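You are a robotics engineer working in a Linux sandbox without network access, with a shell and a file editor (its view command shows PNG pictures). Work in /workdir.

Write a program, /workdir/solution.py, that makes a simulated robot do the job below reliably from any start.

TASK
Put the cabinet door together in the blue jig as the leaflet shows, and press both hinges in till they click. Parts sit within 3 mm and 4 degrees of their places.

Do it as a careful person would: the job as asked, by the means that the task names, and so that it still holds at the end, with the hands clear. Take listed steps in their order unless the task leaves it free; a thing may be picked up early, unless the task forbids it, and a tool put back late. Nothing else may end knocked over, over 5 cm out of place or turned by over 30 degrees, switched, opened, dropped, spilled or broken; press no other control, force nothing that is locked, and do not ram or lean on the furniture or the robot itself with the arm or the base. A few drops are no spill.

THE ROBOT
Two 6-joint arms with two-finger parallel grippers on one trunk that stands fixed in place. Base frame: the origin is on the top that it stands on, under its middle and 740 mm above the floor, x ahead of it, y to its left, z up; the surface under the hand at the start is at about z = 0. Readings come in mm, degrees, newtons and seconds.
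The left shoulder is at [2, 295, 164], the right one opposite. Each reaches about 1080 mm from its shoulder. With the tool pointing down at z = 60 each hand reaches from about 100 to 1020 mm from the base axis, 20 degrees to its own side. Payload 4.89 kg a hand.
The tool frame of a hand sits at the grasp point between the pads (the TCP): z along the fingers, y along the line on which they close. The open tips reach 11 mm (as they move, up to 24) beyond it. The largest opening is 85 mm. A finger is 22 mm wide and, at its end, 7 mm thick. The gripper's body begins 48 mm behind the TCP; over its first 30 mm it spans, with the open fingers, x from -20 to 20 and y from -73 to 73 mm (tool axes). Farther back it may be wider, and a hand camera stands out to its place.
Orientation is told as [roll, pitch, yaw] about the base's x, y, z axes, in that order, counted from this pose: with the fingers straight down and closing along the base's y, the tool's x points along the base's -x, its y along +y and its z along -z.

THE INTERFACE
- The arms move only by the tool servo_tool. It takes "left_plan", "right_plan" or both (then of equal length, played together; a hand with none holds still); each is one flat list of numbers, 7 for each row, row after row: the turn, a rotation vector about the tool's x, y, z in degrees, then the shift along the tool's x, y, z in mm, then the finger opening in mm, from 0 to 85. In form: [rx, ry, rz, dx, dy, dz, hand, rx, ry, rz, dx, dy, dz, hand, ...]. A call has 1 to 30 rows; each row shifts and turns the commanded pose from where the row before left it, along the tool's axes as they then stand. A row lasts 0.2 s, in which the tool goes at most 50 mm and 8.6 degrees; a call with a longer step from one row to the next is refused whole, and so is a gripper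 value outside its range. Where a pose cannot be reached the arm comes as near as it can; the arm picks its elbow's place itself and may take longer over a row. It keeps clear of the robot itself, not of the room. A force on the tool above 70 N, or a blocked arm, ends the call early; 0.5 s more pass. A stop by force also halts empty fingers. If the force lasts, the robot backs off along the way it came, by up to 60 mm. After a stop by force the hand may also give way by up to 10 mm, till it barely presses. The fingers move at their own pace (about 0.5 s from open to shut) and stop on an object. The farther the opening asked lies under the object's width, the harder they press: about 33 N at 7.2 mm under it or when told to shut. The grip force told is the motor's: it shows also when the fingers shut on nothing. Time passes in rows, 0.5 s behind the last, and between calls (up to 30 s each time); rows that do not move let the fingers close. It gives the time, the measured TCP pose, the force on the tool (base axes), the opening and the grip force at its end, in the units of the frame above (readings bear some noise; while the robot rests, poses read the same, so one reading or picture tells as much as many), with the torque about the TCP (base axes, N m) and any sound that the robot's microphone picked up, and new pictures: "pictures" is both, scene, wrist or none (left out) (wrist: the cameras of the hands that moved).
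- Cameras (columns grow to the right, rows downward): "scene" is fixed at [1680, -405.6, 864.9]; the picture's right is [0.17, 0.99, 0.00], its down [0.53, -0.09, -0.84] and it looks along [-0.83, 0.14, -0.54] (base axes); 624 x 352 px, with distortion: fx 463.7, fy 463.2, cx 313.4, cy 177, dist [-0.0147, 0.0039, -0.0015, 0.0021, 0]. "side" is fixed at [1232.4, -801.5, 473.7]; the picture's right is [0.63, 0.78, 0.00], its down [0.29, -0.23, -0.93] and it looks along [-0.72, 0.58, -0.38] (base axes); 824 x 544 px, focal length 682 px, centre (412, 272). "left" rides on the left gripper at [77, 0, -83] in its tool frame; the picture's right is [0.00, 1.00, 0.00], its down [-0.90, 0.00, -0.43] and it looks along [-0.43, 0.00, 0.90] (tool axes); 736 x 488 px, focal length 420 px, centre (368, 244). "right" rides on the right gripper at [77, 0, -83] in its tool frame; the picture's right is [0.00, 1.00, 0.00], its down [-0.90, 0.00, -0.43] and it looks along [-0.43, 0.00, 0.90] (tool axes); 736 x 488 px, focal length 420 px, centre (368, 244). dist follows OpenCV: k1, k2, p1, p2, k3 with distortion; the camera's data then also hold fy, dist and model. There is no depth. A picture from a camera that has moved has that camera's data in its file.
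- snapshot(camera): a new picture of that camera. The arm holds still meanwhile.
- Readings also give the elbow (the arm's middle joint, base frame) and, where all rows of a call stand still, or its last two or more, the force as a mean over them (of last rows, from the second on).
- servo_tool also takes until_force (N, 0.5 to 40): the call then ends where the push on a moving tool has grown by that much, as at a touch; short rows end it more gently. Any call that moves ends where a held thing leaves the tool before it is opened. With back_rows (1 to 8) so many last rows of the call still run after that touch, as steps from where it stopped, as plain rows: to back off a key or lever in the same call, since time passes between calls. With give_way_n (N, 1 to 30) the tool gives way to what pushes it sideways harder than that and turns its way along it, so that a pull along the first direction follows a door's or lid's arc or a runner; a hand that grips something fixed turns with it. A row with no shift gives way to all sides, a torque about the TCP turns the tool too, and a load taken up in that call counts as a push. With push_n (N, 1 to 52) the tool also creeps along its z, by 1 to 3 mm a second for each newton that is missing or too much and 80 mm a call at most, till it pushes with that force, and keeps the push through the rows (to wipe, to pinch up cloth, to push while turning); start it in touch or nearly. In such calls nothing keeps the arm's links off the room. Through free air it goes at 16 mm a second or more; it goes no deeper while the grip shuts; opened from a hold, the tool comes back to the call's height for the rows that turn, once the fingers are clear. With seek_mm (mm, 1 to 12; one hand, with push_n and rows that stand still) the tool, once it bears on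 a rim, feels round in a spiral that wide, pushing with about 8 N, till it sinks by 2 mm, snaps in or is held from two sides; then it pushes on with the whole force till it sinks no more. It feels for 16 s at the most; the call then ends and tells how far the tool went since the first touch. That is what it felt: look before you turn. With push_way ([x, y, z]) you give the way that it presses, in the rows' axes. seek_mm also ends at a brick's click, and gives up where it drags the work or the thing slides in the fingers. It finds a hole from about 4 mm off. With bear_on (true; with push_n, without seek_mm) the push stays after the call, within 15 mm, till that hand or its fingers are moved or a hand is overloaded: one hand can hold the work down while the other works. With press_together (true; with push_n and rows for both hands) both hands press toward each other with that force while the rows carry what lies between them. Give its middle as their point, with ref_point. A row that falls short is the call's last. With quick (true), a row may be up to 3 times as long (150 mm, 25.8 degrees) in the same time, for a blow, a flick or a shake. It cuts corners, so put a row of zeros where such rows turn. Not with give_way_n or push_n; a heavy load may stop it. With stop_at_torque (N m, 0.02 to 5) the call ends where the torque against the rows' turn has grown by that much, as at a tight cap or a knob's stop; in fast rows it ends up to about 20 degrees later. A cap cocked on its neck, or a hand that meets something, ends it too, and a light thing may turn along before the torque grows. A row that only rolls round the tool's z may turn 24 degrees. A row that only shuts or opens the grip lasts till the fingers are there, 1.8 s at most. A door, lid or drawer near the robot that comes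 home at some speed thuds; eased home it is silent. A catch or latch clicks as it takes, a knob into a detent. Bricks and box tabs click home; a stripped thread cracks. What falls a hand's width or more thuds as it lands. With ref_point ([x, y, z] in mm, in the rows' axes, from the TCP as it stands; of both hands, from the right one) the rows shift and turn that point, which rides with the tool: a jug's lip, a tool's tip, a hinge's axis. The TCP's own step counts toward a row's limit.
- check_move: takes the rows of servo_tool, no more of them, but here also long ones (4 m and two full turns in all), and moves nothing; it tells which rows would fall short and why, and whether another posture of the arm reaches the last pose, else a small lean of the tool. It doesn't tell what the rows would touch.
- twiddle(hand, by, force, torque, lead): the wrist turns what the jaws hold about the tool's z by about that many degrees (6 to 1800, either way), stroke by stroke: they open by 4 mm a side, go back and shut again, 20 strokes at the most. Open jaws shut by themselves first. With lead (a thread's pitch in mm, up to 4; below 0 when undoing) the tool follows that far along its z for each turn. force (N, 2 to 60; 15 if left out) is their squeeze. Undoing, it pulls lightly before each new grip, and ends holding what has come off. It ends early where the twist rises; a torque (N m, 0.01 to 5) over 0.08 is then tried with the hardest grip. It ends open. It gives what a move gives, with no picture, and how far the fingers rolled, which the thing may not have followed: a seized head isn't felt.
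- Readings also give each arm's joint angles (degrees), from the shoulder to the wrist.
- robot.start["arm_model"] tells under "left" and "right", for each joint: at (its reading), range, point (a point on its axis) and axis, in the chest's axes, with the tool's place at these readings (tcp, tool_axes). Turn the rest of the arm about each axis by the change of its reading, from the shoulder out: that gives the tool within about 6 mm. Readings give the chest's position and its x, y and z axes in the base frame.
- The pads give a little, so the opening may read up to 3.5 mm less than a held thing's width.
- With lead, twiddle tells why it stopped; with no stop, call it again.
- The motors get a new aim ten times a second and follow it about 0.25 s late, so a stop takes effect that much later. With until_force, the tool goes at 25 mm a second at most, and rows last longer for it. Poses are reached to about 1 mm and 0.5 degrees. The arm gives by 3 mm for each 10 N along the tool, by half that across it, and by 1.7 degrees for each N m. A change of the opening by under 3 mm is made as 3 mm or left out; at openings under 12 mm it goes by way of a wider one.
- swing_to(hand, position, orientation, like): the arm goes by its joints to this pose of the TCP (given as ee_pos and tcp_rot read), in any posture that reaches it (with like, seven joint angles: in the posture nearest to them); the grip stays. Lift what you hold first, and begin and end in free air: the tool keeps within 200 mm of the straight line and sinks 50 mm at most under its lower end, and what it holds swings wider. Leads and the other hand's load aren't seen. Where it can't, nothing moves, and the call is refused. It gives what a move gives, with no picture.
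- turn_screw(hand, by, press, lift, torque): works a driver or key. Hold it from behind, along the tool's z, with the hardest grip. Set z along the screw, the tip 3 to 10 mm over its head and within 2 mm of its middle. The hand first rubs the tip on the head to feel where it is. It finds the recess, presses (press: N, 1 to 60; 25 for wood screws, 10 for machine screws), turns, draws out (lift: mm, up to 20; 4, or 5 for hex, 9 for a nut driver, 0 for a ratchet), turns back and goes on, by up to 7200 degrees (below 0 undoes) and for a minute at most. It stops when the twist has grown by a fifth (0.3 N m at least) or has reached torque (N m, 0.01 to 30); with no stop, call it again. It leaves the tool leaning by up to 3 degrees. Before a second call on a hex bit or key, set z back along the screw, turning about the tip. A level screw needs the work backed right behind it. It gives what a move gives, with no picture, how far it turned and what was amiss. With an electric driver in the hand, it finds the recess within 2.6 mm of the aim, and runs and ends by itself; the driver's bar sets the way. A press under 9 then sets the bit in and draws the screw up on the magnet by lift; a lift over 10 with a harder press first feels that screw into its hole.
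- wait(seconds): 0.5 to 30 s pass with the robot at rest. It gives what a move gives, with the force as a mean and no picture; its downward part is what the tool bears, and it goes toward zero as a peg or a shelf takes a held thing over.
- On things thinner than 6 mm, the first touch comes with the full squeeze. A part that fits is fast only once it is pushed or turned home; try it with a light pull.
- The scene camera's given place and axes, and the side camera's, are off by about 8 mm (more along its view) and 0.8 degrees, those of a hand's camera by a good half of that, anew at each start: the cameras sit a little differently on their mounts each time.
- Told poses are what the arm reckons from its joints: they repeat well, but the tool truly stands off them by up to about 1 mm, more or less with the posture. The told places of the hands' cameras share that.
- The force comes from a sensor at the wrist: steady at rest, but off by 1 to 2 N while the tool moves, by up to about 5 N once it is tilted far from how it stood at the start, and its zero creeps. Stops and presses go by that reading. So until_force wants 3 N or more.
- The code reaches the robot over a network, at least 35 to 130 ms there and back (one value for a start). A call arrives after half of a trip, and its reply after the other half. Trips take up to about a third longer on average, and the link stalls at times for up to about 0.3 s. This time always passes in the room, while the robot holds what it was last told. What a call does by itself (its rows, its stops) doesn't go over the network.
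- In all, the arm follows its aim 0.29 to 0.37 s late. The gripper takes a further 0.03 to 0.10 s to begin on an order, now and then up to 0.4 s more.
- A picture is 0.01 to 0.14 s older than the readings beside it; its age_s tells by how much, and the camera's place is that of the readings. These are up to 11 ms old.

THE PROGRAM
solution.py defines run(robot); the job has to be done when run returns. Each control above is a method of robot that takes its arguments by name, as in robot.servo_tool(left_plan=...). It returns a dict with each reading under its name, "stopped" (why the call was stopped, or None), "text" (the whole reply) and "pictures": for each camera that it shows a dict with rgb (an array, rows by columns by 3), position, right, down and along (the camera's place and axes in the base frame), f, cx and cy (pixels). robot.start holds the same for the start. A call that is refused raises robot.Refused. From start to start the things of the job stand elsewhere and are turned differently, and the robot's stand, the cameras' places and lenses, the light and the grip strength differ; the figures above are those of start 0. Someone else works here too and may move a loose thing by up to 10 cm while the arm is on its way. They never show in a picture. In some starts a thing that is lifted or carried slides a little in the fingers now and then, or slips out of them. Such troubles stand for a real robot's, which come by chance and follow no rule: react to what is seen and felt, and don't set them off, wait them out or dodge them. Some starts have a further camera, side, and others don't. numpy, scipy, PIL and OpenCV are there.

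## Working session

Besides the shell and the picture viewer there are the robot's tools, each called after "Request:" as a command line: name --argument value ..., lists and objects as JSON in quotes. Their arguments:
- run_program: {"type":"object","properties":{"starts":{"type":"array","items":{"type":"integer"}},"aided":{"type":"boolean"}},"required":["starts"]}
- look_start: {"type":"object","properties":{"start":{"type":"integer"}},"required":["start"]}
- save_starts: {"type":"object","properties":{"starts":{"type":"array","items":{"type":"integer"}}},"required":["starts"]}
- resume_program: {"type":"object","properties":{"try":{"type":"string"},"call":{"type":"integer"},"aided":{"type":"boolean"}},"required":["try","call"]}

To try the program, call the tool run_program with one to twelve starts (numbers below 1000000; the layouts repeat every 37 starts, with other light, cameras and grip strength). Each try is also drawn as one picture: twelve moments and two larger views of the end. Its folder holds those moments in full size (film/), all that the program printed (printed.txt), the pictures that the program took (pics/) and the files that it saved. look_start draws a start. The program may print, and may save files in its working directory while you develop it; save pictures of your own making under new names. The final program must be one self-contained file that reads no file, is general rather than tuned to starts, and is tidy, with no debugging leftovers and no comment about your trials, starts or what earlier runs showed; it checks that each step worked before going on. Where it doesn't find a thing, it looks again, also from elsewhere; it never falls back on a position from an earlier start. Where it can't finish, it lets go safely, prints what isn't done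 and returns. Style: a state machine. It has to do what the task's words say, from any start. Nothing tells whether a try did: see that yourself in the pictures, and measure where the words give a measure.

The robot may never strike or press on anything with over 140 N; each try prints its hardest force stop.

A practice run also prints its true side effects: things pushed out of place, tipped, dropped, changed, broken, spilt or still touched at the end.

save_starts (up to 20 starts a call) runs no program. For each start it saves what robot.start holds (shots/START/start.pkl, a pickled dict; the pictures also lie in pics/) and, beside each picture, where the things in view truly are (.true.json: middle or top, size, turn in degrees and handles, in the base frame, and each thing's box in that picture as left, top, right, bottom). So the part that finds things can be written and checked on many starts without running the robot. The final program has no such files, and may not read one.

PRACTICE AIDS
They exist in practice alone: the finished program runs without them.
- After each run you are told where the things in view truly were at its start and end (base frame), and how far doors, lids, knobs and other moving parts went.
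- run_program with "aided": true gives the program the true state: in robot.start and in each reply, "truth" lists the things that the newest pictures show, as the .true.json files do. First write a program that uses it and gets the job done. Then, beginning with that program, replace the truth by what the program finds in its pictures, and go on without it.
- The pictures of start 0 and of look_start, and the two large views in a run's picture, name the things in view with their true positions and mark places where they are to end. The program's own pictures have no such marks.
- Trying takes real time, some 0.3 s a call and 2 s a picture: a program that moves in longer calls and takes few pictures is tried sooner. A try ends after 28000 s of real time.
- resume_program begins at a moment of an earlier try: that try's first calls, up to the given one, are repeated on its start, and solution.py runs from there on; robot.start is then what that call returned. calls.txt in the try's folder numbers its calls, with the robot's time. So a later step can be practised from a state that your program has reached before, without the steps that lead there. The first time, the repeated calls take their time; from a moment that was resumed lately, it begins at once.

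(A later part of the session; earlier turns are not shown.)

```bash
cd /workdir && ls -la . src dev runs && wc -l src/* && cat dev/b.sh && cat src/p1_geom.py src/p2_shapes.py
```

```text
.:
total 76
drwxr-xr-x  8 agent agent  4096 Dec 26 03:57 .
drwxr-xr-x 22 root  root   4096 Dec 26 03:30 ..
drwxr-xr-x  2 agent agent  4096 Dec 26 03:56 dev
-rw-r--r--  1 agent agent  1244 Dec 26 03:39 lay.py
drwxr-xr-x  2 agent agent  4096 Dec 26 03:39 pics
drwxr-xr-x  6 agent agent  4096 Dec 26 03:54 runs
drwxr-xr-x 29 agent agent  4096 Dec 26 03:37 shots
-rw-r--r--  1 agent agent 39577 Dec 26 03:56 solution.py
drwxr-xr-x  2 agent agent  4096 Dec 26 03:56 src
drwxr-xr-x  3 agent agent  4096 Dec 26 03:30 start0

dev:
total 128
drwxr-xr-x 2 agent agent  4096 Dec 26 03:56 .
drwxr-xr-x 8 agent agent  4096 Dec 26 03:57 ..
-rw-r--r-- 1 agent agent   137 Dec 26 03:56 b.sh
-rw-r--r-- 1 agent agent  2258 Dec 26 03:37 base.py
-rw-r--r-- 1 agent agent  3618 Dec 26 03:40 bk.py
-rw-r--r-- 1 agent agent   960 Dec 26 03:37 e1.py
-rw-r--r-- 1 agent agent  1470 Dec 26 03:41 e2.py
-rw-r--r-- 1 agent agent  2177 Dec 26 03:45 e3.py
-rw-r--r-- 1 agent agent  1560 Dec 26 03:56 fake.py
-rw-r--r-- 1 agent agent  1360 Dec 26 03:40 kin0.py
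-rw-r--r-- 1 agent agent 38471 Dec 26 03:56 lib.py
-rw-r--r-- 1 agent agent  2302 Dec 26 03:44 m1.pkl
-rw-r--r-- 1 agent agent  2176 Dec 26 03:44 m1.py
-rw-r--r-- 1 agent agent  3300 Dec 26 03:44 m1b.pkl
-rw-r--r-- 1 agent agent   742 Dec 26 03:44 m1b.py
-rw-r--r-- 1 agent agent  1436 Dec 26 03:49 m2.py
-rw-r--r-- 1 agent agent  2396 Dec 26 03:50 m3.py
-rw-r--r-- 1 agent agent  1370 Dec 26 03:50 m4.py
-rw-r--r-- 1 agent agent  5871 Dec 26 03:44 meas.py
-rw-r--r-- 1 agent agent   878 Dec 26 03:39 mont.py
-rw-r--r-- 1 agent agent  1114 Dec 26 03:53 t1.py
-rw-r--r-- 1 agent agent  1106 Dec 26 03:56 t2.py

runs:
total 24
drwxr-xr-x 6 agent agent 4096 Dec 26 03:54 .
drwxr-xr-x 8 agent agent 4096 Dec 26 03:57 ..
drwxr-xr-x 4 agent agent 4096 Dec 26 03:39 003_start0
drwxr-xr-x 4 agent agent 4096 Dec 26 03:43 004_start22
drwxr-xr-x 4 agent agent 4096 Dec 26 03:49 005_start22
drwxr-xr-x 4 agent agent 4096 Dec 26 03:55 006_start21

src:
total 52
drwxr-xr-x 2 agent agent  4096 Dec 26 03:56 .
drwxr-xr-x 8 agent agent  4096 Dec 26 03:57 ..
-rw-r--r-- 1 agent agent  6613 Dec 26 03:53 p1_geom.py
-rw-r--r-- 1 agent agent  3358 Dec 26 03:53 p2_shapes.py
-rw-r--r-- 1 agent agent 10131 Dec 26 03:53 p3_robot.py
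-rw-r--r-- 1 agent agent 11449 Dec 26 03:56 p4_vision.py
-rw-r--r-- 1 agent agent  6920 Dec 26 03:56 p5_arm.py
  178 src/p1_geom.py
   67 src/p2_shapes.py
  202 src/p3_robot.py
  216 src/p4_vision.py
  158 src/p5_arm.py
  821 total
cd /workdir; cat src/p1_geom.py src/p2_shapes.py src/p3_robot.py src/p4*.py src/p5_arm.py > dev/lib.py
cat dev/lib.py "$@" > solution.py
"""Assembles the cabinet door in the blue jig and presses both hinges in.

Lengths are in mm, angles in degrees, forces in N; a pose is a 4x4 matrix.
The kit's frame lies under the middle of the green board: x along the jig,
y toward the jig's back, z up.  One hand works while the other one watches.
"""
import itertools

import cv2
import numpy as np
from scipy.spatial import ConvexHull
from scipy.spatial.transform import Rotation

RNG = np.random.default_rng(1)
X, Y, Z = np.eye(3)


# ---------------------------------------------------------------- geometry

def unit(v):
    v = np.asarray(v, float)
    return v / np.maximum(np.linalg.norm(v, axis=-1, keepdims=True), 1e-12)


def pose(R=np.eye(3), p=(0, 0, 0)):
    """A pose, or a stack of them, from rotations and places."""
    R, p = np.asarray(R, float), np.asarray(p, float)
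    T = np.zeros(np.broadcast_shapes(R.shape[:-2], p.shape[:-1]) + (4, 4))
    T[..., :3, :3], T[..., :3, 3], T[..., 3, 3] = R, p, 1
    return T


def shift(*p):
    return pose(p=p[0] if len(p) == 1 else p)


def turn(axis, angle):
    vector = np.multiply.outer(np.asarray(angle, float), unit(axis))
    return pose(Rotation.from_rotvec(vector, degrees=True).as_matrix())


def axes(z, x, p=(0, 0, 0)):
    """The pose with this z axis whose x axis comes nearest to x."""
    z = unit(z)
    y = unit(np.cross(z, x))
    return pose(np.stack([np.cross(y, z), y, z], -1), p)


def inv(T):
    return np.linalg.inv(T)


def moved(T, points):
    return points @ np.swapaxes(T[..., :3, :3], -1, -2) + T[..., None, :3, 3]


def from_step(step):
    """The pose of a step: a shift and a rotation vector."""
    step = np.asarray(step, float)
    return pose(Rotation.from_rotvec(step[..., 3:], degrees=True).as_matrix(), step[..., :3])


def to_step(T):
    return np.concatenate([T[..., :3, 3], Rotation.from_matrix(T[..., :3, :3]).as_rotvec(degrees=True)], -1)


def gap(A, B):
    """The distance and the angle between two poses."""
    step = to_step(inv(A) @ B)
    return np.linalg.norm(step[..., :3], axis=-1), np.linalg.norm(step[..., 3:], axis=-1)


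def between(A, B, shares):
    return A @ from_step(np.multiply.outer(shares, to_step(inv(A) @ B)))


def box(x, y, z):
    return np.array(list(itertools.product(x, y, z)), float)


def prism(axis, span, outline):
    return np.array([np.insert(np.array(p, float), axis, s) for s in span for p in outline])


def ring(x, y, radius, count=24):
    a = (np.arange(count) + 0.5) * 2 * np.pi / count
    return np.c_[x + radius * np.cos(a), y + radius * np.sin(a)]


def spaced(a, b, step):
    """Points along the line from a to b."""
    n = max(1, int(round(np.linalg.norm(np.subtract(b, a)) / step)))
    return a + np.outer((np.arange(n) + 0.5) / n, np.subtract(b, a))


class Solids:
    """A union of convex solids, each given by the planes of its faces."""

    def __init__(self, faces):
        self.faces = list(faces)
        self.planes = np.vstack(self.faces)
        self.first = np.cumsum([0] + [len(f) for f in self.faces[:-1]])

    @classmethod
    def around(cls, clouds):
        return cls(np.unique(ConvexHull(c).equations.round(5), axis=0) for c in clouds)

    def at(self, T):
        back = inv(T)
        return Solids(f @ back for f in self.faces)

    def __add__(self, other):
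        return Solids(self.faces + other.faces)

    def distance(self, points):
        """How far the points lie outside (at least), or inside if negative."""
        flat = points.reshape(-1, 3).astype(np.float32).T
        least = np.full(flat.shape[1], np.inf, np.float32)
        for f in self.faces:
            f = f.astype(np.float32)
            np.minimum(least, (f[:, :3] @ flat + f[:, 3:]).max(0), out=least)
        return least.reshape(points.shape[:-1])

    def hit(self, origin, rays, grown=0.0):
        """Per ray: the share of its length at which it enters a solid, and which solid."""
        rays = rays.astype(np.float32).T
        nearest = np.full(rays.shape[1], np.inf, np.float32)
        which = np.full(rays.shape[1], -1)
        for i, f in enumerate(self.faces):
            slope = f[:, :3].astype(np.float32) @ rays
            slope[slope == 0] = 1e-9
            t = (grown - f[:, :3] @ origin - f[:, 3]).astype(np.float32)[:, None] / slope
            enter = np.where(slope < 0, t, 0).max(0)
            met = (enter < np.where(slope > 0, t, np.inf).min(0)) & (enter < nearest)
            nearest[met], which[met] = enter[met], i
        return nearest, which


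class Shape:
    """A thing's solids, with points on its edges and on its faces.

    marks are outlines that show on a face: (corner points, the face's normal).
    """

    def __init__(self, clouds, step, marks=()):
        self.solids = Solids.around(clouds)
        self.corners = np.vstack(clouds)
        rows = []
        for cloud in clouds:
            hull = ConvexHull(cloud)
            normals = hull.equations[:, :3]
            for i, k in itertools.product(range(len(normals)), range(3)):
                j = hull.neighbors[i, k]
                if j > i and normals[i] @ normals[j] < 0.95:
                    a, b = cloud[np.delete(hull.simplices[i], k)]
                    rows += [(p, unit(b - a), normals[i], normals[j]) for p in spaced(a, b, step)]
        rows = np.array(rows)
        a = np.arange(24)[:, None] * np.pi / 12 + 0.1
        across = np.cross(rows[:, 1], rows[:, 2])
        around = rows[:, None, 0] + 0.1 * (rows[:, None, 2] * np.cos(a) + across[:, None] * np.sin(a))
        filled = (self.solids.distance(around) < 0).mean(1)
        rows = list(rows[(abs(filled - 0.5) > 0.02) & (filled < 0.9)])
        for outline, normal in marks:
            for a, b in zip(outline, np.roll(outline, 1, 0)):
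                rows += [(p, unit(b - a), normal, normal) for p in spaced(a, b, step)]
        rows = np.array(rows, float)
        self.edges, self.tangents, self.sides = rows[:, 0], rows[:, 1], rows[:, 2:]
        self.skin, self.normals = self._cover(clouds)

    def _cover(self, clouds, count=600):
        hulls = [ConvexHull(c) for c in clouds]
        triangles = np.vstack([h.points[h.simplices] for h in hulls])
        normals = np.vstack([h.equations[:, :3] for h in hulls])
        area = np.linalg.norm(np.cross(*(triangles[:, 1:] - triangles[:, :1]).swapaxes(0, 1)), axis=1)
        pick = RNG.choice(len(area), count, p=area / area.sum())
        points = np.einsum('nk,nkj->nj', RNG.dirichlet([1, 1, 1], count), triangles[pick])
        outer = self.solids.distance(points + 0.3 * normals[pick]) > 0
        return points[outer], normals[pick][outer]


# ---------------------------------------------------------------- the kit

SIDES = (-1, 1)
DOOR_Y = 40.0            # the door's middle plane in the jig
SLOT_Z = 24.0            # the floor of the jig's slot
BORE_X, BORE_Z = 85.0, 6.0


def kit_shape():
    """The board with what is fixed on it: jig, rail rack, panel clips, hinge holder."""
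    y = DOOR_Y
    clouds = [box((-410, 410), (-160, 160), (0, 12)),
              np.vstack([box((-175, 175), (8, 133), (12, 22.5)), box((-173.5, 173.5), (9.5, 131.5), (SLOT_Z,))]),
              box((195, 365), (-140, -84.5), (12, 26)),
              box((195, 365), (-52.5, -44.5), (12, 28))]
    for s in SIDES:
        clouds += [
            prism(0, (-168.5, 168.5), [(y + s * 9.9, SLOT_Z), (y + s * 22, SLOT_Z), (y + s * 22, 52.3),
                                       (y + s * 12.9, 52.3), (y + s * 9.9, 46)]),
            prism(1, (y - 22, y + 9.9), [(s * 150.5, SLOT_Z), (s * 168.5, SLOT_Z), (s * 168.5, 124.2),
                                         (s * 154.5, 124.2), (s * 150.5, 116)]),
            prism(0, (s * 141, s * 168.5), [(y + 9.9, SLOT_Z), (110, SLOT_Z), (64, 226.4),
                                            (y + 13.9, 226.4), (y + 9.9, 218)]),
            box((-365, -195), (-90 + s * 4.5, -90 + s * 25), (12, 26.3))]
        clouds += [box((x - 9, x + 9), (y + s * 3.5, y + s * 17.5), (12, 34)) for x in (225, 365)]
    return Shape(clouds, 7)


def stile_shape(groove, bored):
    """x runs along it, y through it; the groove lies toward z times groove."""
    clouds = [box((-150, 150), (-9.5, 9.5), (-28.5 * groove, 19 * groove))]
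    clouds += [box((-150, 150), (s * 3.4, s * 9.5), (19 * groove, 28.5 * groove)) for s in SIDES]
    marks = []
    for s in SIDES if bored else ():
        holes = [ring(s * BORE_X, BORE_Z, 17.5)] + [ring(s * BORE_X + d, BORE_Z - 9.5, 4, 8) for d in (-22.5, 22.5)]
        marks += [(prism(1, (-9.5,), hole), -Y) for hole in holes]
    return Shape(clouds, 4, marks)


def rail_shape():
    """z runs along it, y through it; the groove lies toward -x."""
    clouds = [box((-19, 28.5), (-9.5, 9.5), (-53, 53))]
    for s in SIDES:
        clouds += [box((-28.5, -19), (s * 3.4, s * 9.5), (-53, 53)),
                   box((-19, 28.4), (-3, 3), (s * 53, s * 61.6))]
    return Shape(clouds, 2.5)


def hinge_shape():
    """The origin is the cup's middle under the flange; x runs along the arm, z out of the door."""
    clouds = [prism(2, (-11.5, 0), ring(0, 0, 17, 20)),
              prism(2, (0, 1.2), ring(0, 0, 18.3, 24)),
              box((-17.8, -1.4), (-31, 31), (0, 1.2)),
              box((-0.3, 13), (-5, 5), (1.2, 11.3)),
              np.vstack([box((12.6, 63.6), (-7.9, 7.9), (2.5, 14.5)), box((13.8, 62.6), (-6.2, 6.2), (17,))])]
    clouds += [prism(2, (-11, 0), ring(-9.5, s * 22.5, 3.7, 8)) for s in SIDES]
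    patch = prism(2, (1.2,), [(-10, -10), (-10, 10), (14, 10), (14, -10)])
    return Shape(clouds, 2, [(patch, Z)])


KIT = kit_shape()
SHAPES = {'plain stile': stile_shape(1, False), 'bored stile': stile_shape(-1, True), 'rail': rail_shape(),
          'panel': Shape([box((-101.5, 101.5), (-2.8, 2.8), (-61.5, 61.5))], 4), 'hinge': hinge_shape()}
TABLE = Solids([np.array([[0, 0, 1.0, 0], [0, -1, 0, -215]])])
LEAFLET_SPACE = Solids.around([prism(0, (-620, 10), [(160, 0), (290, 270), (640, 270), (640, 0)])])
```

```bash
cd /workdir && cat src/p3_robot.py src/p5_arm.py
```

```text
# ---------------------------------------------------------------- the robot's build

HANDS = ('left', 'right')
DOWN = np.diag([-1.0, 1, -1, 1])
MIRROR = np.diag([1.0, -1, 1, 1])
CAMERA = axes((-0.4288, 0, 0.9034), Y, (77, 0, -83))
UPPER_ARM, FOREARM, SIDESTEP, WRIST, TOOL = 425.0, 392.0, 134.0, 100.0, 242.0
# Joint ranges, narrowed to one posture that stays off the singular ones.
JOINT_LOW = np.array([-120, -60, 9, -62, 14, -172.0])
JOINT_HIGH = np.array([120, 105, 156, 250, 166, 172.0])
TRUNK = np.array([(0, 0, z, 75.0) for z in range(0, 900, 60)])


def other(hand):
    return HANDS[hand == 'left']


def tip_reach(opening):
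    """How far the finger tips stand beyond the TCP."""
    return np.sqrt(57.15 ** 2 - (opening / 2 - 5.2) ** 2) - 32.7


def gripper_clouds(opening):
    y, z = opening / 2, tip_reach(opening)
    clouds = [prism(0, (-19, 19), [(-20, -48), (20, -48), (44, -82), (38, -102), (-38, -102), (-44, -82)])]
    for s in SIDES:
        clouds += [box((-11, 11), (s * y, s * (y + 7.3)), (z - 37.5, z)),
                   box((-8, 8), (s * (y + 7), s * (y + 13.5)), (z - 38, z - 6)),
                   prism(0, (-19, 19), [(s * (y + 1), z - 38), (s * (y + 14), z - 38), (s * (y + 32), z - 45),
                                        (s * (65 + opening / 10), -72), (s * 40, -88), (s * 7, -80)])]
    return clouds


def gripper_balls(opening):
    """Balls (place, radius) that fill the gripper and its camera, in the tool's frame."""
    y, z = opening / 2, tip_reach(opening)
    balls = [(0, 0, -h, 42) for h in (120, 150, 180)] + [(84, 0, -99, 24), (55, 0, -114, 13), (-41, 0, -101, 28)]
    for s in SIDES:
        balls += [(x, s * (y + 3.6), z - h, 3.7) for x in (-7.5, 0, 7.5) for h in (3.3, 9, 16, 24, 33)]
        balls += [(x, s * (y + 9.5), z - h, 4.3) for x in (-4, 4) for h in (10, 17, 24, 31)]
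        inner = np.linspace((y + 7.5, z - 44), (13, -72), 4)
        outer = np.linspace((y + 23, z - 51), (57 + opening / 10, -70), 4)
        balls += [(x, s * a, b, 8.5) for x in (-11, 11) for a, b in np.vstack([inner, outer])]
        balls += [(0, s * 8, -66, 19), (0, s * 30, -84, 21)]
    return np.array(balls, float)


class Linkage:
    """The kinematics of one arm; the left one is the right one's mirror image."""

    def __init__(self, hand, start):
        self.flip = MIRROR if hand == 'left' else np.eye(4)
        foot = np.add(start['chest position'], start['arm_model'][hand]['point'][0])
        self.base = self.flip[:3, :3] @ foot

    def _frames(self, q):
        q = np.atleast_2d(q)
        turret = shift(self.base) @ turn(Z, q[:, 0])
        upper = turret @ turn(Y, q[:, 1])
        fore = upper @ shift(0, 0, UPPER_ARM) @ turn(Y, q[:, 2])
        wrist = fore @ shift(0, SIDESTEP, FOREARM) @ turn(Y, -q[:, 3])
        tool = wrist @ shift(WRIST, 0, 0) @ turn(X, 90 - q[:, 4]) @ turn(Z, -q[:, 5]) @ DOWN @ shift(0, 0, TOOL)
        return turret, upper, fore, wrist, tool

    def tool(self, q):
        return self.flip @ self._frames(q)[-1] @ self.flip

    def balls(self, q):
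        """Balls that fill the links: foot 4, upper arm 10, forearm 12, wrist 8."""
        links = ([(0, 0, -110, 70), (0, 0, -50, 66), (0, 0, 15, 66), (0, 70, 0, 64)],
                 [(0, 138, h, 50) for h in range(70, 360, 56)]
                 + [(0, 150, 0, 70), (0, 150, UPPER_ARM, 70), (0, 80, UPPER_ARM, 62), (0, 20, UPPER_ARM, 62)],
                 [(0, 7, h, 44) for h in range(55, 360, 38)] + [(0, y, FOREARM, 46) for y in (-22, 15, 55, 95)],
                 [(x, 0, 0, 46) for x in (-25, 10, 45, 75)],
                 [(0, 0, -h, 45) for h in (210, 240, 260, 275)])
        rows = []
        for T, link in zip(self._frames(q), map(np.array, links)):
            places = moved(self.flip @ T, link[:, :3])
            rows.append(np.concatenate([places, np.broadcast_to(link[:, 3:], places.shape[:2] + (1,))], -1))
        return np.concatenate(rows, 1)

    def joints(self, T):
        """Joint angles for tool poses; a row of NaN where there are none."""
        T = (self.flip @ T @ self.flip).reshape(-1, 4, 4)
        w = T[:, :3, 3] - TOOL * T[:, :3, 2] - self.base
        with np.errstate(invalid='ignore'):
            reach = np.hypot(w[:, 0], w[:, 1])
            q0 = np.arctan2(w[:, 1], w[:, 0]) - np.arcsin(SIDESTEP / reach)
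            M = turn(Z, -np.degrees(np.nan_to_num(q0))) @ T @ DOWN
            pitch = np.arctan2(M[:, 0, 2], M[:, 2, 2])
            x = np.sqrt(reach ** 2 - SIDESTEP ** 2) - WRIST * np.cos(pitch)
            z = w[:, 2] + WRIST * np.sin(pitch)
            q2 = np.arccos((x * x + z * z - UPPER_ARM ** 2 - FOREARM ** 2) / (2 * UPPER_ARM * FOREARM))
            q1 = np.arctan2(x, z) - np.arctan2(FOREARM * np.sin(q2), UPPER_ARM + FOREARM * np.cos(q2))
            q = np.degrees(np.c_[q0, q1, q2, q1 + q2 - pitch, np.arccos(np.clip(-M[:, 1, 2], -1, 1)),
                                 -np.arctan2(M[:, 1, 0], M[:, 1, 1])])
        q[:, 3] = (q[:, 3] + 90) % 360 - 90
        q[~((q >= JOINT_LOW) & (q <= JOINT_HIGH)).all(1)] = np.nan
        return q


def ball_gap(a, b):
    """The least gap between two sets of balls, for each row of the first."""
    apart = np.linalg.norm(a[..., :, None, :3] - b[..., None, :, :3], axis=-1)
    return (apart - a[..., :, None, 3] - b[..., None, :, 3]).min((-1, -2))


class Space:
    """The room that one arm has among the things and beside the other arm."""

    LINK_MARGIN = 6.0

    def __init__(self, linkage, solids, neighbour, opening, load=None, kit=None):
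        self.linkage, self.solids, self.kit = linkage, solids, kit
        self.neighbour = np.vstack([neighbour, TRUNK])
        self.hand = gripper_balls(opening)
        self.load = np.zeros((0, 4)) if load is None else np.c_[load, np.zeros(len(load))]

    def clearance(self, q):
        """The least gap to anything for each row of joint angles; -99 for a row of NaN."""
        q = np.atleast_2d(q)
        gaps = np.full(len(q), -99.0)
        valid = ~np.isnan(q).any(1)
        if not valid.any():
            return gaps
        links, T = self.linkage.balls(q[valid]), self.linkage.tool(q[valid])
        ridden = np.vstack([self.hand, self.load])
        hand = np.concatenate([moved(T, ridden[:, :3]), np.tile(ridden[:, 3:], (len(T), 1, 1))], -1)
        free = np.concatenate([links[:, 4:] + [0, 0, 0, self.LINK_MARGIN], hand], 1)
        things = (self.solids.distance(free[..., :3]) - free[..., 3]).min(1)
        coarse = np.concatenate([links[:, 4:], hand[:, :6], hand[:, 6::4]], 1)
        robot = np.minimum(ball_gap(coarse, self.neighbour), ball_gap(coarse[:, 18:], links[:, :14]))
        robot = np.minimum(robot, ball_gap(coarse[:, 30:], links[:, 14:23]))
        gaps[valid] = np.minimum(things, np.where(robot > 22, np.inf, robot - 22))
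        if len(self.load) and self.kit is not None:
            middle = moved(inv(self.kit) @ T, self.load[:, :3].mean(0)[None])[:, 0]
            gaps[np.flatnonzero(valid)[middle[:, 1] < -215]] = -99
        return gaps

    def line(self, A, B):
        """Joint angles along the tool's straight way from A to B, or None."""
        distance, angle = gap(A, B)
        q = self.linkage.joints(between(A, B, np.linspace(0, 1, 2 + int(max(distance / 6, angle / 2)))))
        return None if np.isnan(q).any() or abs(np.diff(q, axis=0)).max() > 20 else q

    @staticmethod
    def sweep(a, b):
        return np.linspace(a, b, 2 + int(np.max(abs(b - a) / [0.7, 0.7, 0.8, 2, 2, 4])))

    def is_free(self, path, margin):
        return (path is not None and self.clearance(path[::8]).min() >= margin
                and self.clearance(path).min() >= margin)

    def crossings(self, A, B):
        """Ways from A to B: straight, straight with the wrist unwinding, and by the joints."""
        yield self.line(A, B)
        a, b = self.linkage.joints(np.stack([A, B]))
        if not np.isnan(a + b).any():
            sweep = self.sweep(a, b)
            T = self.linkage.tool(sweep)
            T[:, :3, 3] = np.linspace(A[:3, 3], B[:3, 3], len(T))
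            q = self.linkage.joints(T)
            if not np.isnan(q).any() and abs(np.diff(q, axis=0)).max() < 20:
                yield q
            yield sweep

    def route(self, A, B, margin=12.0):
        """A free way between two tool poses, as low as it can be, or None."""
        ends = self.linkage.joints(np.stack([A, B]))
        if np.isnan(ends).any():
            return None
        tight = np.minimum(self.clearance(ends) - 1, margin)
        low, high = sorted([A[2, 3], B[2, 3]])
        for level in [0] + [z for z in np.arange(low + 30, 460, 35) if z > high - 200]:
            over_a, over_b = (shift(0, 0, max(level - T[2, 3], 0)) @ T for T in (A, B))
            up, down = self.line(A, over_a), self.line(over_b, B)
            if self.is_free(up, tight[0]) and self.is_free(down, tight[1]):
                need = min(margin, *(self.clearance(np.stack([up[-1], down[0]])) - 1)) if level == 0 else margin
                for across in self.crossings(over_a, over_b):
                    if self.is_free(across, need):
                        return np.vstack([up, across, down])
        return self.wander(*ends, tight.min())

    def wander(self, a, b, margin):
        """A free way by the joints over one or two random stops, or None."""
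        middle = (a + b) / 2 - [0, 12, 5, 0, 0, 0]
        stops = np.clip(middle + RNG.normal(size=(150, 6)) * [22, 18, 22, 35, 25, 50], JOINT_LOW, JOINT_HIGH)
        stops = stops[self.clearance(stops) > margin + 10]
        stops = stops[np.argsort((abs(stops - a) + abs(stops - b)).sum(1))][:40]
        from_a, to_b = [], []
        for q in stops:
            if self.is_free(self.sweep(a, q), margin):
                from_a.append(q)
            if self.is_free(self.sweep(q, b), margin):
                to_b.append(q)
        pairs = sorted(itertools.product(from_a, to_b), key=lambda pair: abs(pair[0] - pair[1]).sum())
        for p, q in pairs[:30]:
            if self.is_free(self.sweep(p, q), margin):
                return np.vstack([self.sweep(a, p), self.sweep(p, q), self.sweep(q, b)])
        return None


# ---------------------------------------------------------------- moving

class Trouble(Exception):
    """A step did not work."""


class Arm:
    """One arm with its gripper and camera."""

    def __init__(self, cell, hand):
        self.cell, self.hand = cell, hand
        self.linkage = Linkage(hand, cell.robot.start)
        self.aim = self.tool            # the commanded pose
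        self.asked = 85.0               # the commanded opening
        self.held, self.grasp = None, None
        self.stopped = None

    def reading(self, name):
        return np.array(self.cell.readings[f'{self.hand}_{name}'], float)

    @property
    def tool(self):
        turned = Rotation.from_euler('xyz', self.reading('tcp_rot'), degrees=True)
        return pose(turned.as_matrix(), self.reading('ee_pos')) @ DOWN

    @property
    def opening(self):
        return float(np.clip(self.reading('opening'), 0, 85))

    @property
    def force(self):
        return self.reading('ft_force')

    @property
    def joints(self):
        return np.delete(self.reading('joint angles'), 2)

    def balls(self):
        hand = gripper_balls(self.opening)
        return np.vstack([self.linkage.balls(self.joints)[0], np.c_[moved(self.tool, hand[:, :3]), hand[:, 3]]])

    def play(self, poses, **options):
        """One call that leads the commanded pose through these poses, a row for each."""
        chain = np.concatenate([self.aim[None], poses])
        steps = to_step(inv(chain[:-1]) @ chain[1:])
        rows = np.c_[steps[:, 3:], steps[:, :3], np.full(len(steps), self.asked)]
        reply = self.cell.call('servo_tool', **{f'{self.hand}_plan': rows.ravel().tolist()}, **options)
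        self.stopped = reply['stopped']
        self.aim = self.tool if self.stopped else poses[-1]
        if self.held:
            self.held.pose = self.tool @ self.grasp
        return not self.stopped

    def follow(self, way, pace, turn_pace, **options):
        """Goes through closely spaced poses, easing in and out; the paces are per row."""
        way = np.concatenate([self.aim[None], way])
        distance, angle = gap(way[:-1], way[1:])
        done = np.r_[0, np.cumsum(np.maximum(distance / pace, angle / turn_pace) + 1e-6)]
        legs = int(np.ceil(done[-1] / 25))
        length = done[-1] / legs
        count = int(np.ceil(length)) + (4 if pace > 5 else 0)
        speeds = np.minimum(np.minimum(np.arange(1, count + 1), np.arange(count, 0, -1)), 4 if pace > 5 else 1)
        for leg in range(legs):
            marks = np.interp((leg + np.cumsum(speeds) / speeds.sum()) * length, done, np.arange(len(way)))
            before = np.minimum(marks.astype(int), len(way) - 2)
            poses = np.stack([between(way[i], way[i + 1], m - i) for i, m in zip(before, marks)])
            if not self.play(poses, **options):
                return False
        return True

    def slide(self, T, pace=10.0, **options):
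        """Goes straight to a pose; tells whether it got there unstopped."""
        return self.follow(between(self.aim, T, np.linspace(0, 1, 9)[1:]), pace, min(pace / 2, 6), **options)

    def settle(self, T, within=0.9):
        """In free air: takes up what the measured pose is off by."""
        for _ in range(2):
            distance, angle = gap(self.tool, T)
            if distance < within and angle < 0.35:
                return
            self.aim = self.tool
            self.slide(T)

    def grip(self, opening):
        self.asked = float(np.clip(opening, 0, 85))
        self.play(np.stack([self.aim] * 4))

    def travel(self, T):
        """Goes to a pose by a free way."""
        way = self.cell.space(self).route(self.tool, T)
        if way is None:
            raise Trouble(f'no free way for the {self.hand} arm')
        poses = self.linkage.tool(way)
        poses[:, :3, 3] += T[:3, 3] - poses[-1, :3, 3]
        if not self.follow(poses[1:], *((28, 6) if self.held else (42, 7.5))):
            raise Trouble(f'the {self.hand} arm was {self.stopped}')
        self.settle(T, 1.5)


class Cell:
    """The robot and what it knows of the things around it."""

    def __init__(self, robot):
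        self.robot, self.readings = robot, robot.start
        self.arms = {hand: Arm(self, hand) for hand in HANDS}
        self.mounts = {hand: np.eye(4) for hand in HANDS}
        self.kit = Thing('kit')
        self.parts = []
        self.unknown = None             # the space of things that are not found yet

    def call(self, control, **arguments):
        try:
            self.readings = getattr(self.robot, control)(**arguments)
        except self.robot.Refused as refusal:
            raise Trouble(f'{control} was refused: {refusal}')
        return self.readings

    def things(self, without=()):
        return [self.kit] + [p for p in self.parts if p.pose is not None and p not in without]

    def space(self, arm, opening=None, without=(), load=None):
        """The room for an arm, with what it holds or with the given points as its load."""
        fixed = (TABLE + LEAFLET_SPACE).at(self.kit.pose)
        if self.unknown:
            fixed = fixed + self.unknown
        if load is None and arm.held:
            load = moved(arm.grasp, np.vstack([arm.held.shape.corners[::2], arm.held.shape.skin[:50]]))
        solids = solids_of(self.things((arm.held, *without)), fixed)
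        return Space(arm.linkage, solids, self.arms[other(arm.hand)].balls(),
                     arm.opening if opening is None else opening, load, self.kit.pose)

    def blockers(self, camera):
        """The camera's own fingers, in its frame, and balls for the rest of the robot."""
        balls = np.vstack([arm.balls() for arm in self.arms.values() if arm.hand != camera])
        if camera not in HANDS:
            return None, balls
        arm = self.arms[camera]
        fingers = Solids.around(gripper_clouds(arm.opening)).at(inv(CAMERA @ self.mounts[camera]))
        return fingers, np.vstack([balls, arm.balls()[:26]])

    def view(self, camera, picture=None):
        picture = picture or self.robot.snapshot(camera=camera)['pictures'][camera]
        return View(picture, camera, self.mounts.get(camera, np.eye(4)), *self.blockers(camera))

    def look_from(self, arm, eye, target, down):
        """A picture from the free pose nearest to the wished one (kit frame); None if there is none."""
        spread = np.linspace(0, 1, 400)[:, None]
        eyes = np.add(eye, RNG.normal(size=(400, 3)) * spread * 70)
        downs = down + RNG.normal(size=(400, 3)) * spread * 0.5
        along = unit(target - eyes)
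        tools = self.kit.pose @ axes(along, np.cross(downs, along), eyes) @ inv(CAMERA)
        for T in tools[self.space(arm).clearance(arm.linkage.joints(tools)) > 20][:4]:
            if self.space(arm).route(arm.tool, T) is not None:
                arm.travel(T)
                return self.view(arm.hand)
        return None
```

```bash
cd /workdir && cat src/p4*.py dev/t2.py
```

```text
# ---------------------------------------------------------------- seeing

class Thing:
    """A shape at a pose.  slack is how far a fit may move it: mm and degrees on its own axes."""

    def __init__(self, kind, T=None, slack=None):
        self.kind, self.pose, self.slack = kind, T, slack
        self.shape = KIT if kind == 'kit' else SHAPES[kind]
        self.support = self.seen = 0.0

    @property
    def solids(self):
        return self.shape.solids.at(self.pose)


def solids_of(things, base=None):
    return Solids((base.faces if base else []) + [f for thing in things for f in thing.solids.faces])


class Sight:
    """A camera's place and lens, and what of the robot stands in its way."""

    def __init__(self, T, lens, size, fingers=None, balls=None):
        self.pose, self.lens, self.size = T, np.array(lens, float), np.array(size)
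        self.fingers, self.balls = fingers, balls

    def local(self, points):
        return (points - self.pose[:3, 3]) @ self.pose[:3, :3]

    def pixels(self, points):
        p = self.local(points)
        return p[..., :2] / np.maximum(p[..., 2:], 1) * self.lens[0] + self.lens[1:]

    def rays(self, pixels):
        return np.c_[(pixels - self.lens[1:]) / self.lens[0], np.ones(len(pixels))] @ self.pose[:3, :3].T

    def robot_hit(self, rays):
        """Per ray: the share of its length at which it meets the robot."""
        share = np.full(len(rays), np.inf)
        if self.fingers is not None:
            share = self.fingers.hit(np.zeros(3), rays @ self.pose[:3, :3], 1.2)[0]
        if self.balls is not None:
            to, length = self.balls[:, :3] - self.pose[:3, 3], np.linalg.norm(rays, axis=1)
            along = (rays / length[:, None]).astype(np.float32) @ to.T.astype(np.float32)
            inside = along ** 2 - ((to ** 2).sum(1) - self.balls[:, 3] ** 2).astype(np.float32)
            enter = np.where((inside > 0) & (along > 0), along - np.sqrt(abs(inside)), np.inf)
            share = np.minimum(share, enter.min(1) / length)
        return share

    def shows(self, points, solids):
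        uv = self.pixels(points)
        shown = ((uv > 5) & (uv < self.size - 6)).all(1) & (self.local(points)[:, 2] > 25)
        rays = points[shown] - self.pose[:3, 3]
        shown[shown] = (solids.hit(self.pose[:3, 3], rays, -0.12)[0] >= 1) & (self.robot_hit(rays) >= 1)
        return shown

    def edge_terms(self, thing, chosen):
        """For edge points: pixel, direction in the picture, and how the distance across the
        edge changes with a step of the thing and with a step of the camera."""
        points, R = thing.shape.edges[chosen], thing.pose[:3, :3]
        world = moved(thing.pose, points)
        uv, p = self.pixels(world), self.local(world)
        along = (self.pixels(world + 0.1 * thing.shape.tangents[chosen] @ R.T) - uv) * p[:, 2:] / self.lens[0] * 10
        facing = np.clip(np.linalg.norm(along, axis=1) * 2 - 0.3, 0, 1)
        along = unit(along)
        across = np.c_[-along[:, 1], along[:, 0]]
        g = np.c_[across, -(across * p[:, :2]).sum(1) / p[:, 2]] * self.lens[0] / p[:, 2:]
        h = g @ self.pose[:3, :3].T @ R
        return uv, along, facing, np.c_[h, np.radians(np.cross(points, h))], -np.c_[g, np.radians(np.cross(p, g))]


class View(Sight):
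    """A picture with its camera's pose."""

    def __init__(self, picture, camera, mount=np.eye(4), fingers=None, balls=None):
        rgb = np.ascontiguousarray(picture['rgb'][..., :3], np.uint8)
        f, cx, cy = picture['f'], picture['cx'] - 0.5, picture['cy'] - 0.5
        if picture.get('dist') is not None:
            lens = np.array([[f, 0, cx], [0, picture.get('fy', f), cy], [0, 0, 1.0]])
            plain = np.array([[f, 0, cx], [0, f, cy], [0, 0, 1.0]])
            rgb = cv2.undistort(rgb, lens, np.array(picture['dist'], float), None, plain)
        turned = Rotation.from_matrix(np.array([picture[k] for k in ('right', 'down', 'along')]).T)
        self.told, self.camera = pose(turned.as_matrix(), picture['position']), camera
        super().__init__(self.told @ mount, (f, cx, cy), rgb.shape[1::-1], fingers, balls)
        self.wobble = np.zeros(6)
        self.image = cv2.GaussianBlur(rgb.astype(np.float32), (0, 0), 0.7)

    def tints(self):
        """Per pixel: log red over green, log blue over green, log green."""
        log = np.log(cv2.GaussianBlur(self.image, (0, 0), 0.9) + 4)
        return log[..., 0] - log[..., 1], log[..., 2] - log[..., 1], log[..., 1]

    def edge_offsets(self, uv, along, reach):
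        """How far across each expected edge the picture's edge lies, and how clear it is."""
        across = np.c_[-along[:, 1], along[:, 0]]
        steps = np.arange(-reach - 1, reach + 1.01, 0.5)
        profile = 0
        for k in (-2, 0, 2):
            at = (uv[:, None] + steps[:, None] * across[:, None] + k * along[:, None]).astype(np.float32)
            profile = profile + cv2.remap(self.image, at[..., 0], at[..., 1], cv2.INTER_CUBIC,
                                          borderMode=cv2.BORDER_REPLICATE) / 3
        slope = np.linalg.norm(profile[:, 2:] - profile[:, :-2], axis=2)
        before, here, after, steps = slope[:, :-2], slope[:, 1:-1], slope[:, 2:], steps[2:-2]
        peaks = (here > before) & (here >= after) & (here > 3)
        merit = peaks * np.sqrt(here) * np.exp(-0.5 * (steps / (0.6 * reach)) ** 2)
        best = (np.arange(len(uv)), merit.argmax(1))
        bend = np.minimum(before[best] - 2 * here[best] + after[best], -1e-6)
        offset = steps[best[1]] + np.clip(0.25 * (before[best] - after[best]) / bend, -0.5, 0.5)
        return offset, (merit[best] > 0) * np.minimum(here[best] / 14, 1)


WOBBLE = np.array([0.45] * 3 + [0.06] * 3)      # the arm's true pose about its told one
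MOUNT_SLACK = np.array([4.0] * 3 + [0.5] * 3)


def align(views, things, reaches, mounts=None):
    """Moves the things that have slack till their edges lie on those in the pictures.

    The other things are landmarks.  With mounts, the cameras' seats on the hands are fitted too.
    Each thing is told the share of its visible edges that were found, and how many there are.
    """
    loose = [t for t in things if t.slack is not None]
    cameras = list(mounts or ())
    slack = np.concatenate([t.slack for t in loose] + [MOUNT_SLACK] * len(cameras) + [WOBBLE] * len(views))
    blocks = np.arange(len(slack)).reshape(-1, 6)
    origins = [t.pose for t in loose]
    seats = [view.pose @ inv(from_step(view.wobble)) for view in views]
    state = np.concatenate([np.zeros(6 * len(loose))] + [to_step(mounts[c]) for c in cameras]
                           + [view.wobble for view in views])
    for turn_number, reach in enumerate(reaches):
        if turn_number in (0, len(reaches) // 2):
            solids = solids_of(things)
            shown = [[view.shows(moved(t.pose, t.shape.edges), solids) for t in things] for view in views]
        normal, pull = np.diag(slack ** -2.0), -state / slack ** 2
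        found, visible = np.zeros((2, len(things)))
        for v, view in enumerate(views):
            for i, thing in enumerate(things):
                if shown[v][i].sum() < 3:
                    continue
                uv, along, facing, by_thing, by_camera = view.edge_terms(thing, shown[v][i])
                offset, clear = view.edge_offsets(uv, along, reach)
                weight = 0.15 * clear * facing / (1 + (offset / (0.3 * reach)) ** 2)
                terms = [(blocks[len(loose) + len(cameras) + v], by_camera)]
                if view.camera in cameras:
                    terms.append((blocks[len(loose) + cameras.index(view.camera)], by_camera))
                if thing in loose:
                    terms.append((blocks[loose.index(thing)], by_thing))
                index, J = np.concatenate([t[0] for t in terms]), np.hstack([t[1] for t in terms])
                normal[np.ix_(index, index)] += J.T @ (J * weight[:, None])
                pull[index] += J.T @ (weight * offset)
                found[i] += (facing * np.minimum(2 * clear, 1) * (abs(offset) < 1.2)).sum()
                visible[i] += facing.sum()
        state = state + np.linalg.solve(normal, pull)
        steps = state.reshape(-1, 6)
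        for thing, origin, step in zip(loose, origins, steps):
            thing.pose = origin @ from_step(step)
        for camera, step in zip(cameras, steps[len(loose):]):
            mounts[camera] = from_step(step)
        for view, seat, step in zip(views, seats, steps[len(loose) + len(cameras):]):
            view.wobble = step
            view.pose = (view.told @ mounts[view.camera] if view.camera in cameras else seat) @ from_step(step)
    for thing, good, count in zip(things, found, visible):
        thing.support, thing.seen = good / max(count, 1), count


def lookup(image, uv):
    """The image's values at pixels, and which pixels lie in it."""
    size = np.array(image.shape[1::-1])
    inside = ((uv > 0) & (uv < size - 1)).all(-1)
    at = (np.clip(uv, 0, size - 1) + 0.5).astype(np.int32)
    return image[at[..., 1], at[..., 0]], inside


def climb(poses, merit, spreads, keep, tries=16):
    """Improves the best poses by random steps of shrinking spread; the best comes first."""
    for spread, count in zip(spreads, keep):
        poses = poses[np.argsort(-merit(poses, spread))[:count]]
        for _ in range(3):
            steps = RNG.normal(size=(len(poses), tries, 6)) * spread * (RNG.random((len(poses), tries, 6)) < 0.6)
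            steps[:, 0] = 0
            near = poses[:, None] @ from_step(steps.reshape(-1, 6)).reshape(-1, tries, 4, 4)
            best = merit(near.reshape(-1, 4, 4), spread).reshape(-1, tries).argmax(1)
            poses = near[np.arange(len(poses)), best]
    return poses[np.argsort(-merit(poses, spreads[-1]))]


def spot_kit(views):
    """The kit's rough pose, from the green of the board and the blue of the jig; and how well it fits."""
    board = np.array([(x, y, 12) for x in np.linspace(-395, 395, 24) for y in np.linspace(-148, 148, 9)
                      if abs(x) > 185 or y < 0])
    rim = np.array([(x, y, 0) for x in np.linspace(-410, 410, 24) for y in (-182, 182)]
                   + [(x, y, 0) for x in (-432, 432) for y in np.linspace(-160, 160, 12)])
    jig = np.array([(x, y, 24) for x in np.linspace(-165, 165, 10) for y in (18, 70, 122)]
                   + [(s * 155, 60, z) for s in SIDES for z in np.linspace(60, 215, 10)])
    maps = []
    for view in views:
        red, blue, _ = view.tints()
        is_blue = (blue - red > 0.35) & (blue > 0.08)
        maps.append((((red < -0.05) & (blue < -0.05)).astype(np.float32), is_blue.astype(np.float32)))

    def merit(poses, _=None):
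        total = 0
        for points, colour, sign in ((board, 0, 1), (rim, 0, -1), (jig, 1, 1)):
            world = moved(poses, points)
            seen = [lookup(m[colour], view.pixels(world)) for view, m in zip(views, maps)]
            count = sum(inside.sum(1) for _, inside in seen)
            total = total + sign * sum((value * inside).sum(1) for value, inside in seen) / (count + len(points) / 4)
        return total

    grid = box(np.arange(200, 900, 50), np.arange(-600, 600, 50), (0,))
    poses = (shift(grid)[:, None] @ turn(Z, np.arange(0, 360, 15))).reshape(-1, 4, 4)
    flat = np.array([1, 1, 0, 0, 0, 0.25])
    best = climb(poses, merit, [25 * flat, 10 * flat, 3 * flat], [30, 8, 3])[:1]
    return best[0], merit(best)[0]
def run(robot):
    cell=Cell(robot)
    views=[cell.view(c,p) for c,p in robot.start['pictures'].items() if c!='side']
    cell.kit.pose,m=spot_kit(views)
    print('kit',to_step(cell.kit.pose).round(1),m)
    cell.unknown=Solids.around([box((-520,520),(-220,170),(0,150)),box((-200,200),(0,140),(0,250))]).at(cell.kit.pose)
    L,R=cell.arms['left'],cell.arms['right'];out=[]
    def look(a,*args):
        v=cell.look_from(a,*map(np.array,args))
        if v is None: print('no view',args);return
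        print(a.hand,args,moved(inv(cell.kit.pose),v.pose[None,:3,3]).round(),cell.readings['time_s'],a.joints)
        v.image=None;out.append(v)
    look(L,(420,-20,400),(280,20,0),X)
    look(L,(200,-200,400),(200,0,30),-Y)
    look(L,(300,-20,370),(310,-30,0),-Y)
    L.travel(cell.kit.pose@shift(450,-200,380)@axes(-Z,-X))
    look(R,(-60,-30,470),(-60,-20,0),-Y)
    look(R,(-260,-40,390),(-320,-70,0),-Y)
    look(R,(-280,-110,390),(-300,-40,0),-X)
    look(R,(60,-40,470),(30,0,0),X-Y)
    import pickle;pickle.dump((cell.kit.pose,[(v.camera,v.told,v.balls) for v in out]),open('survey.pkl','wb'))
```

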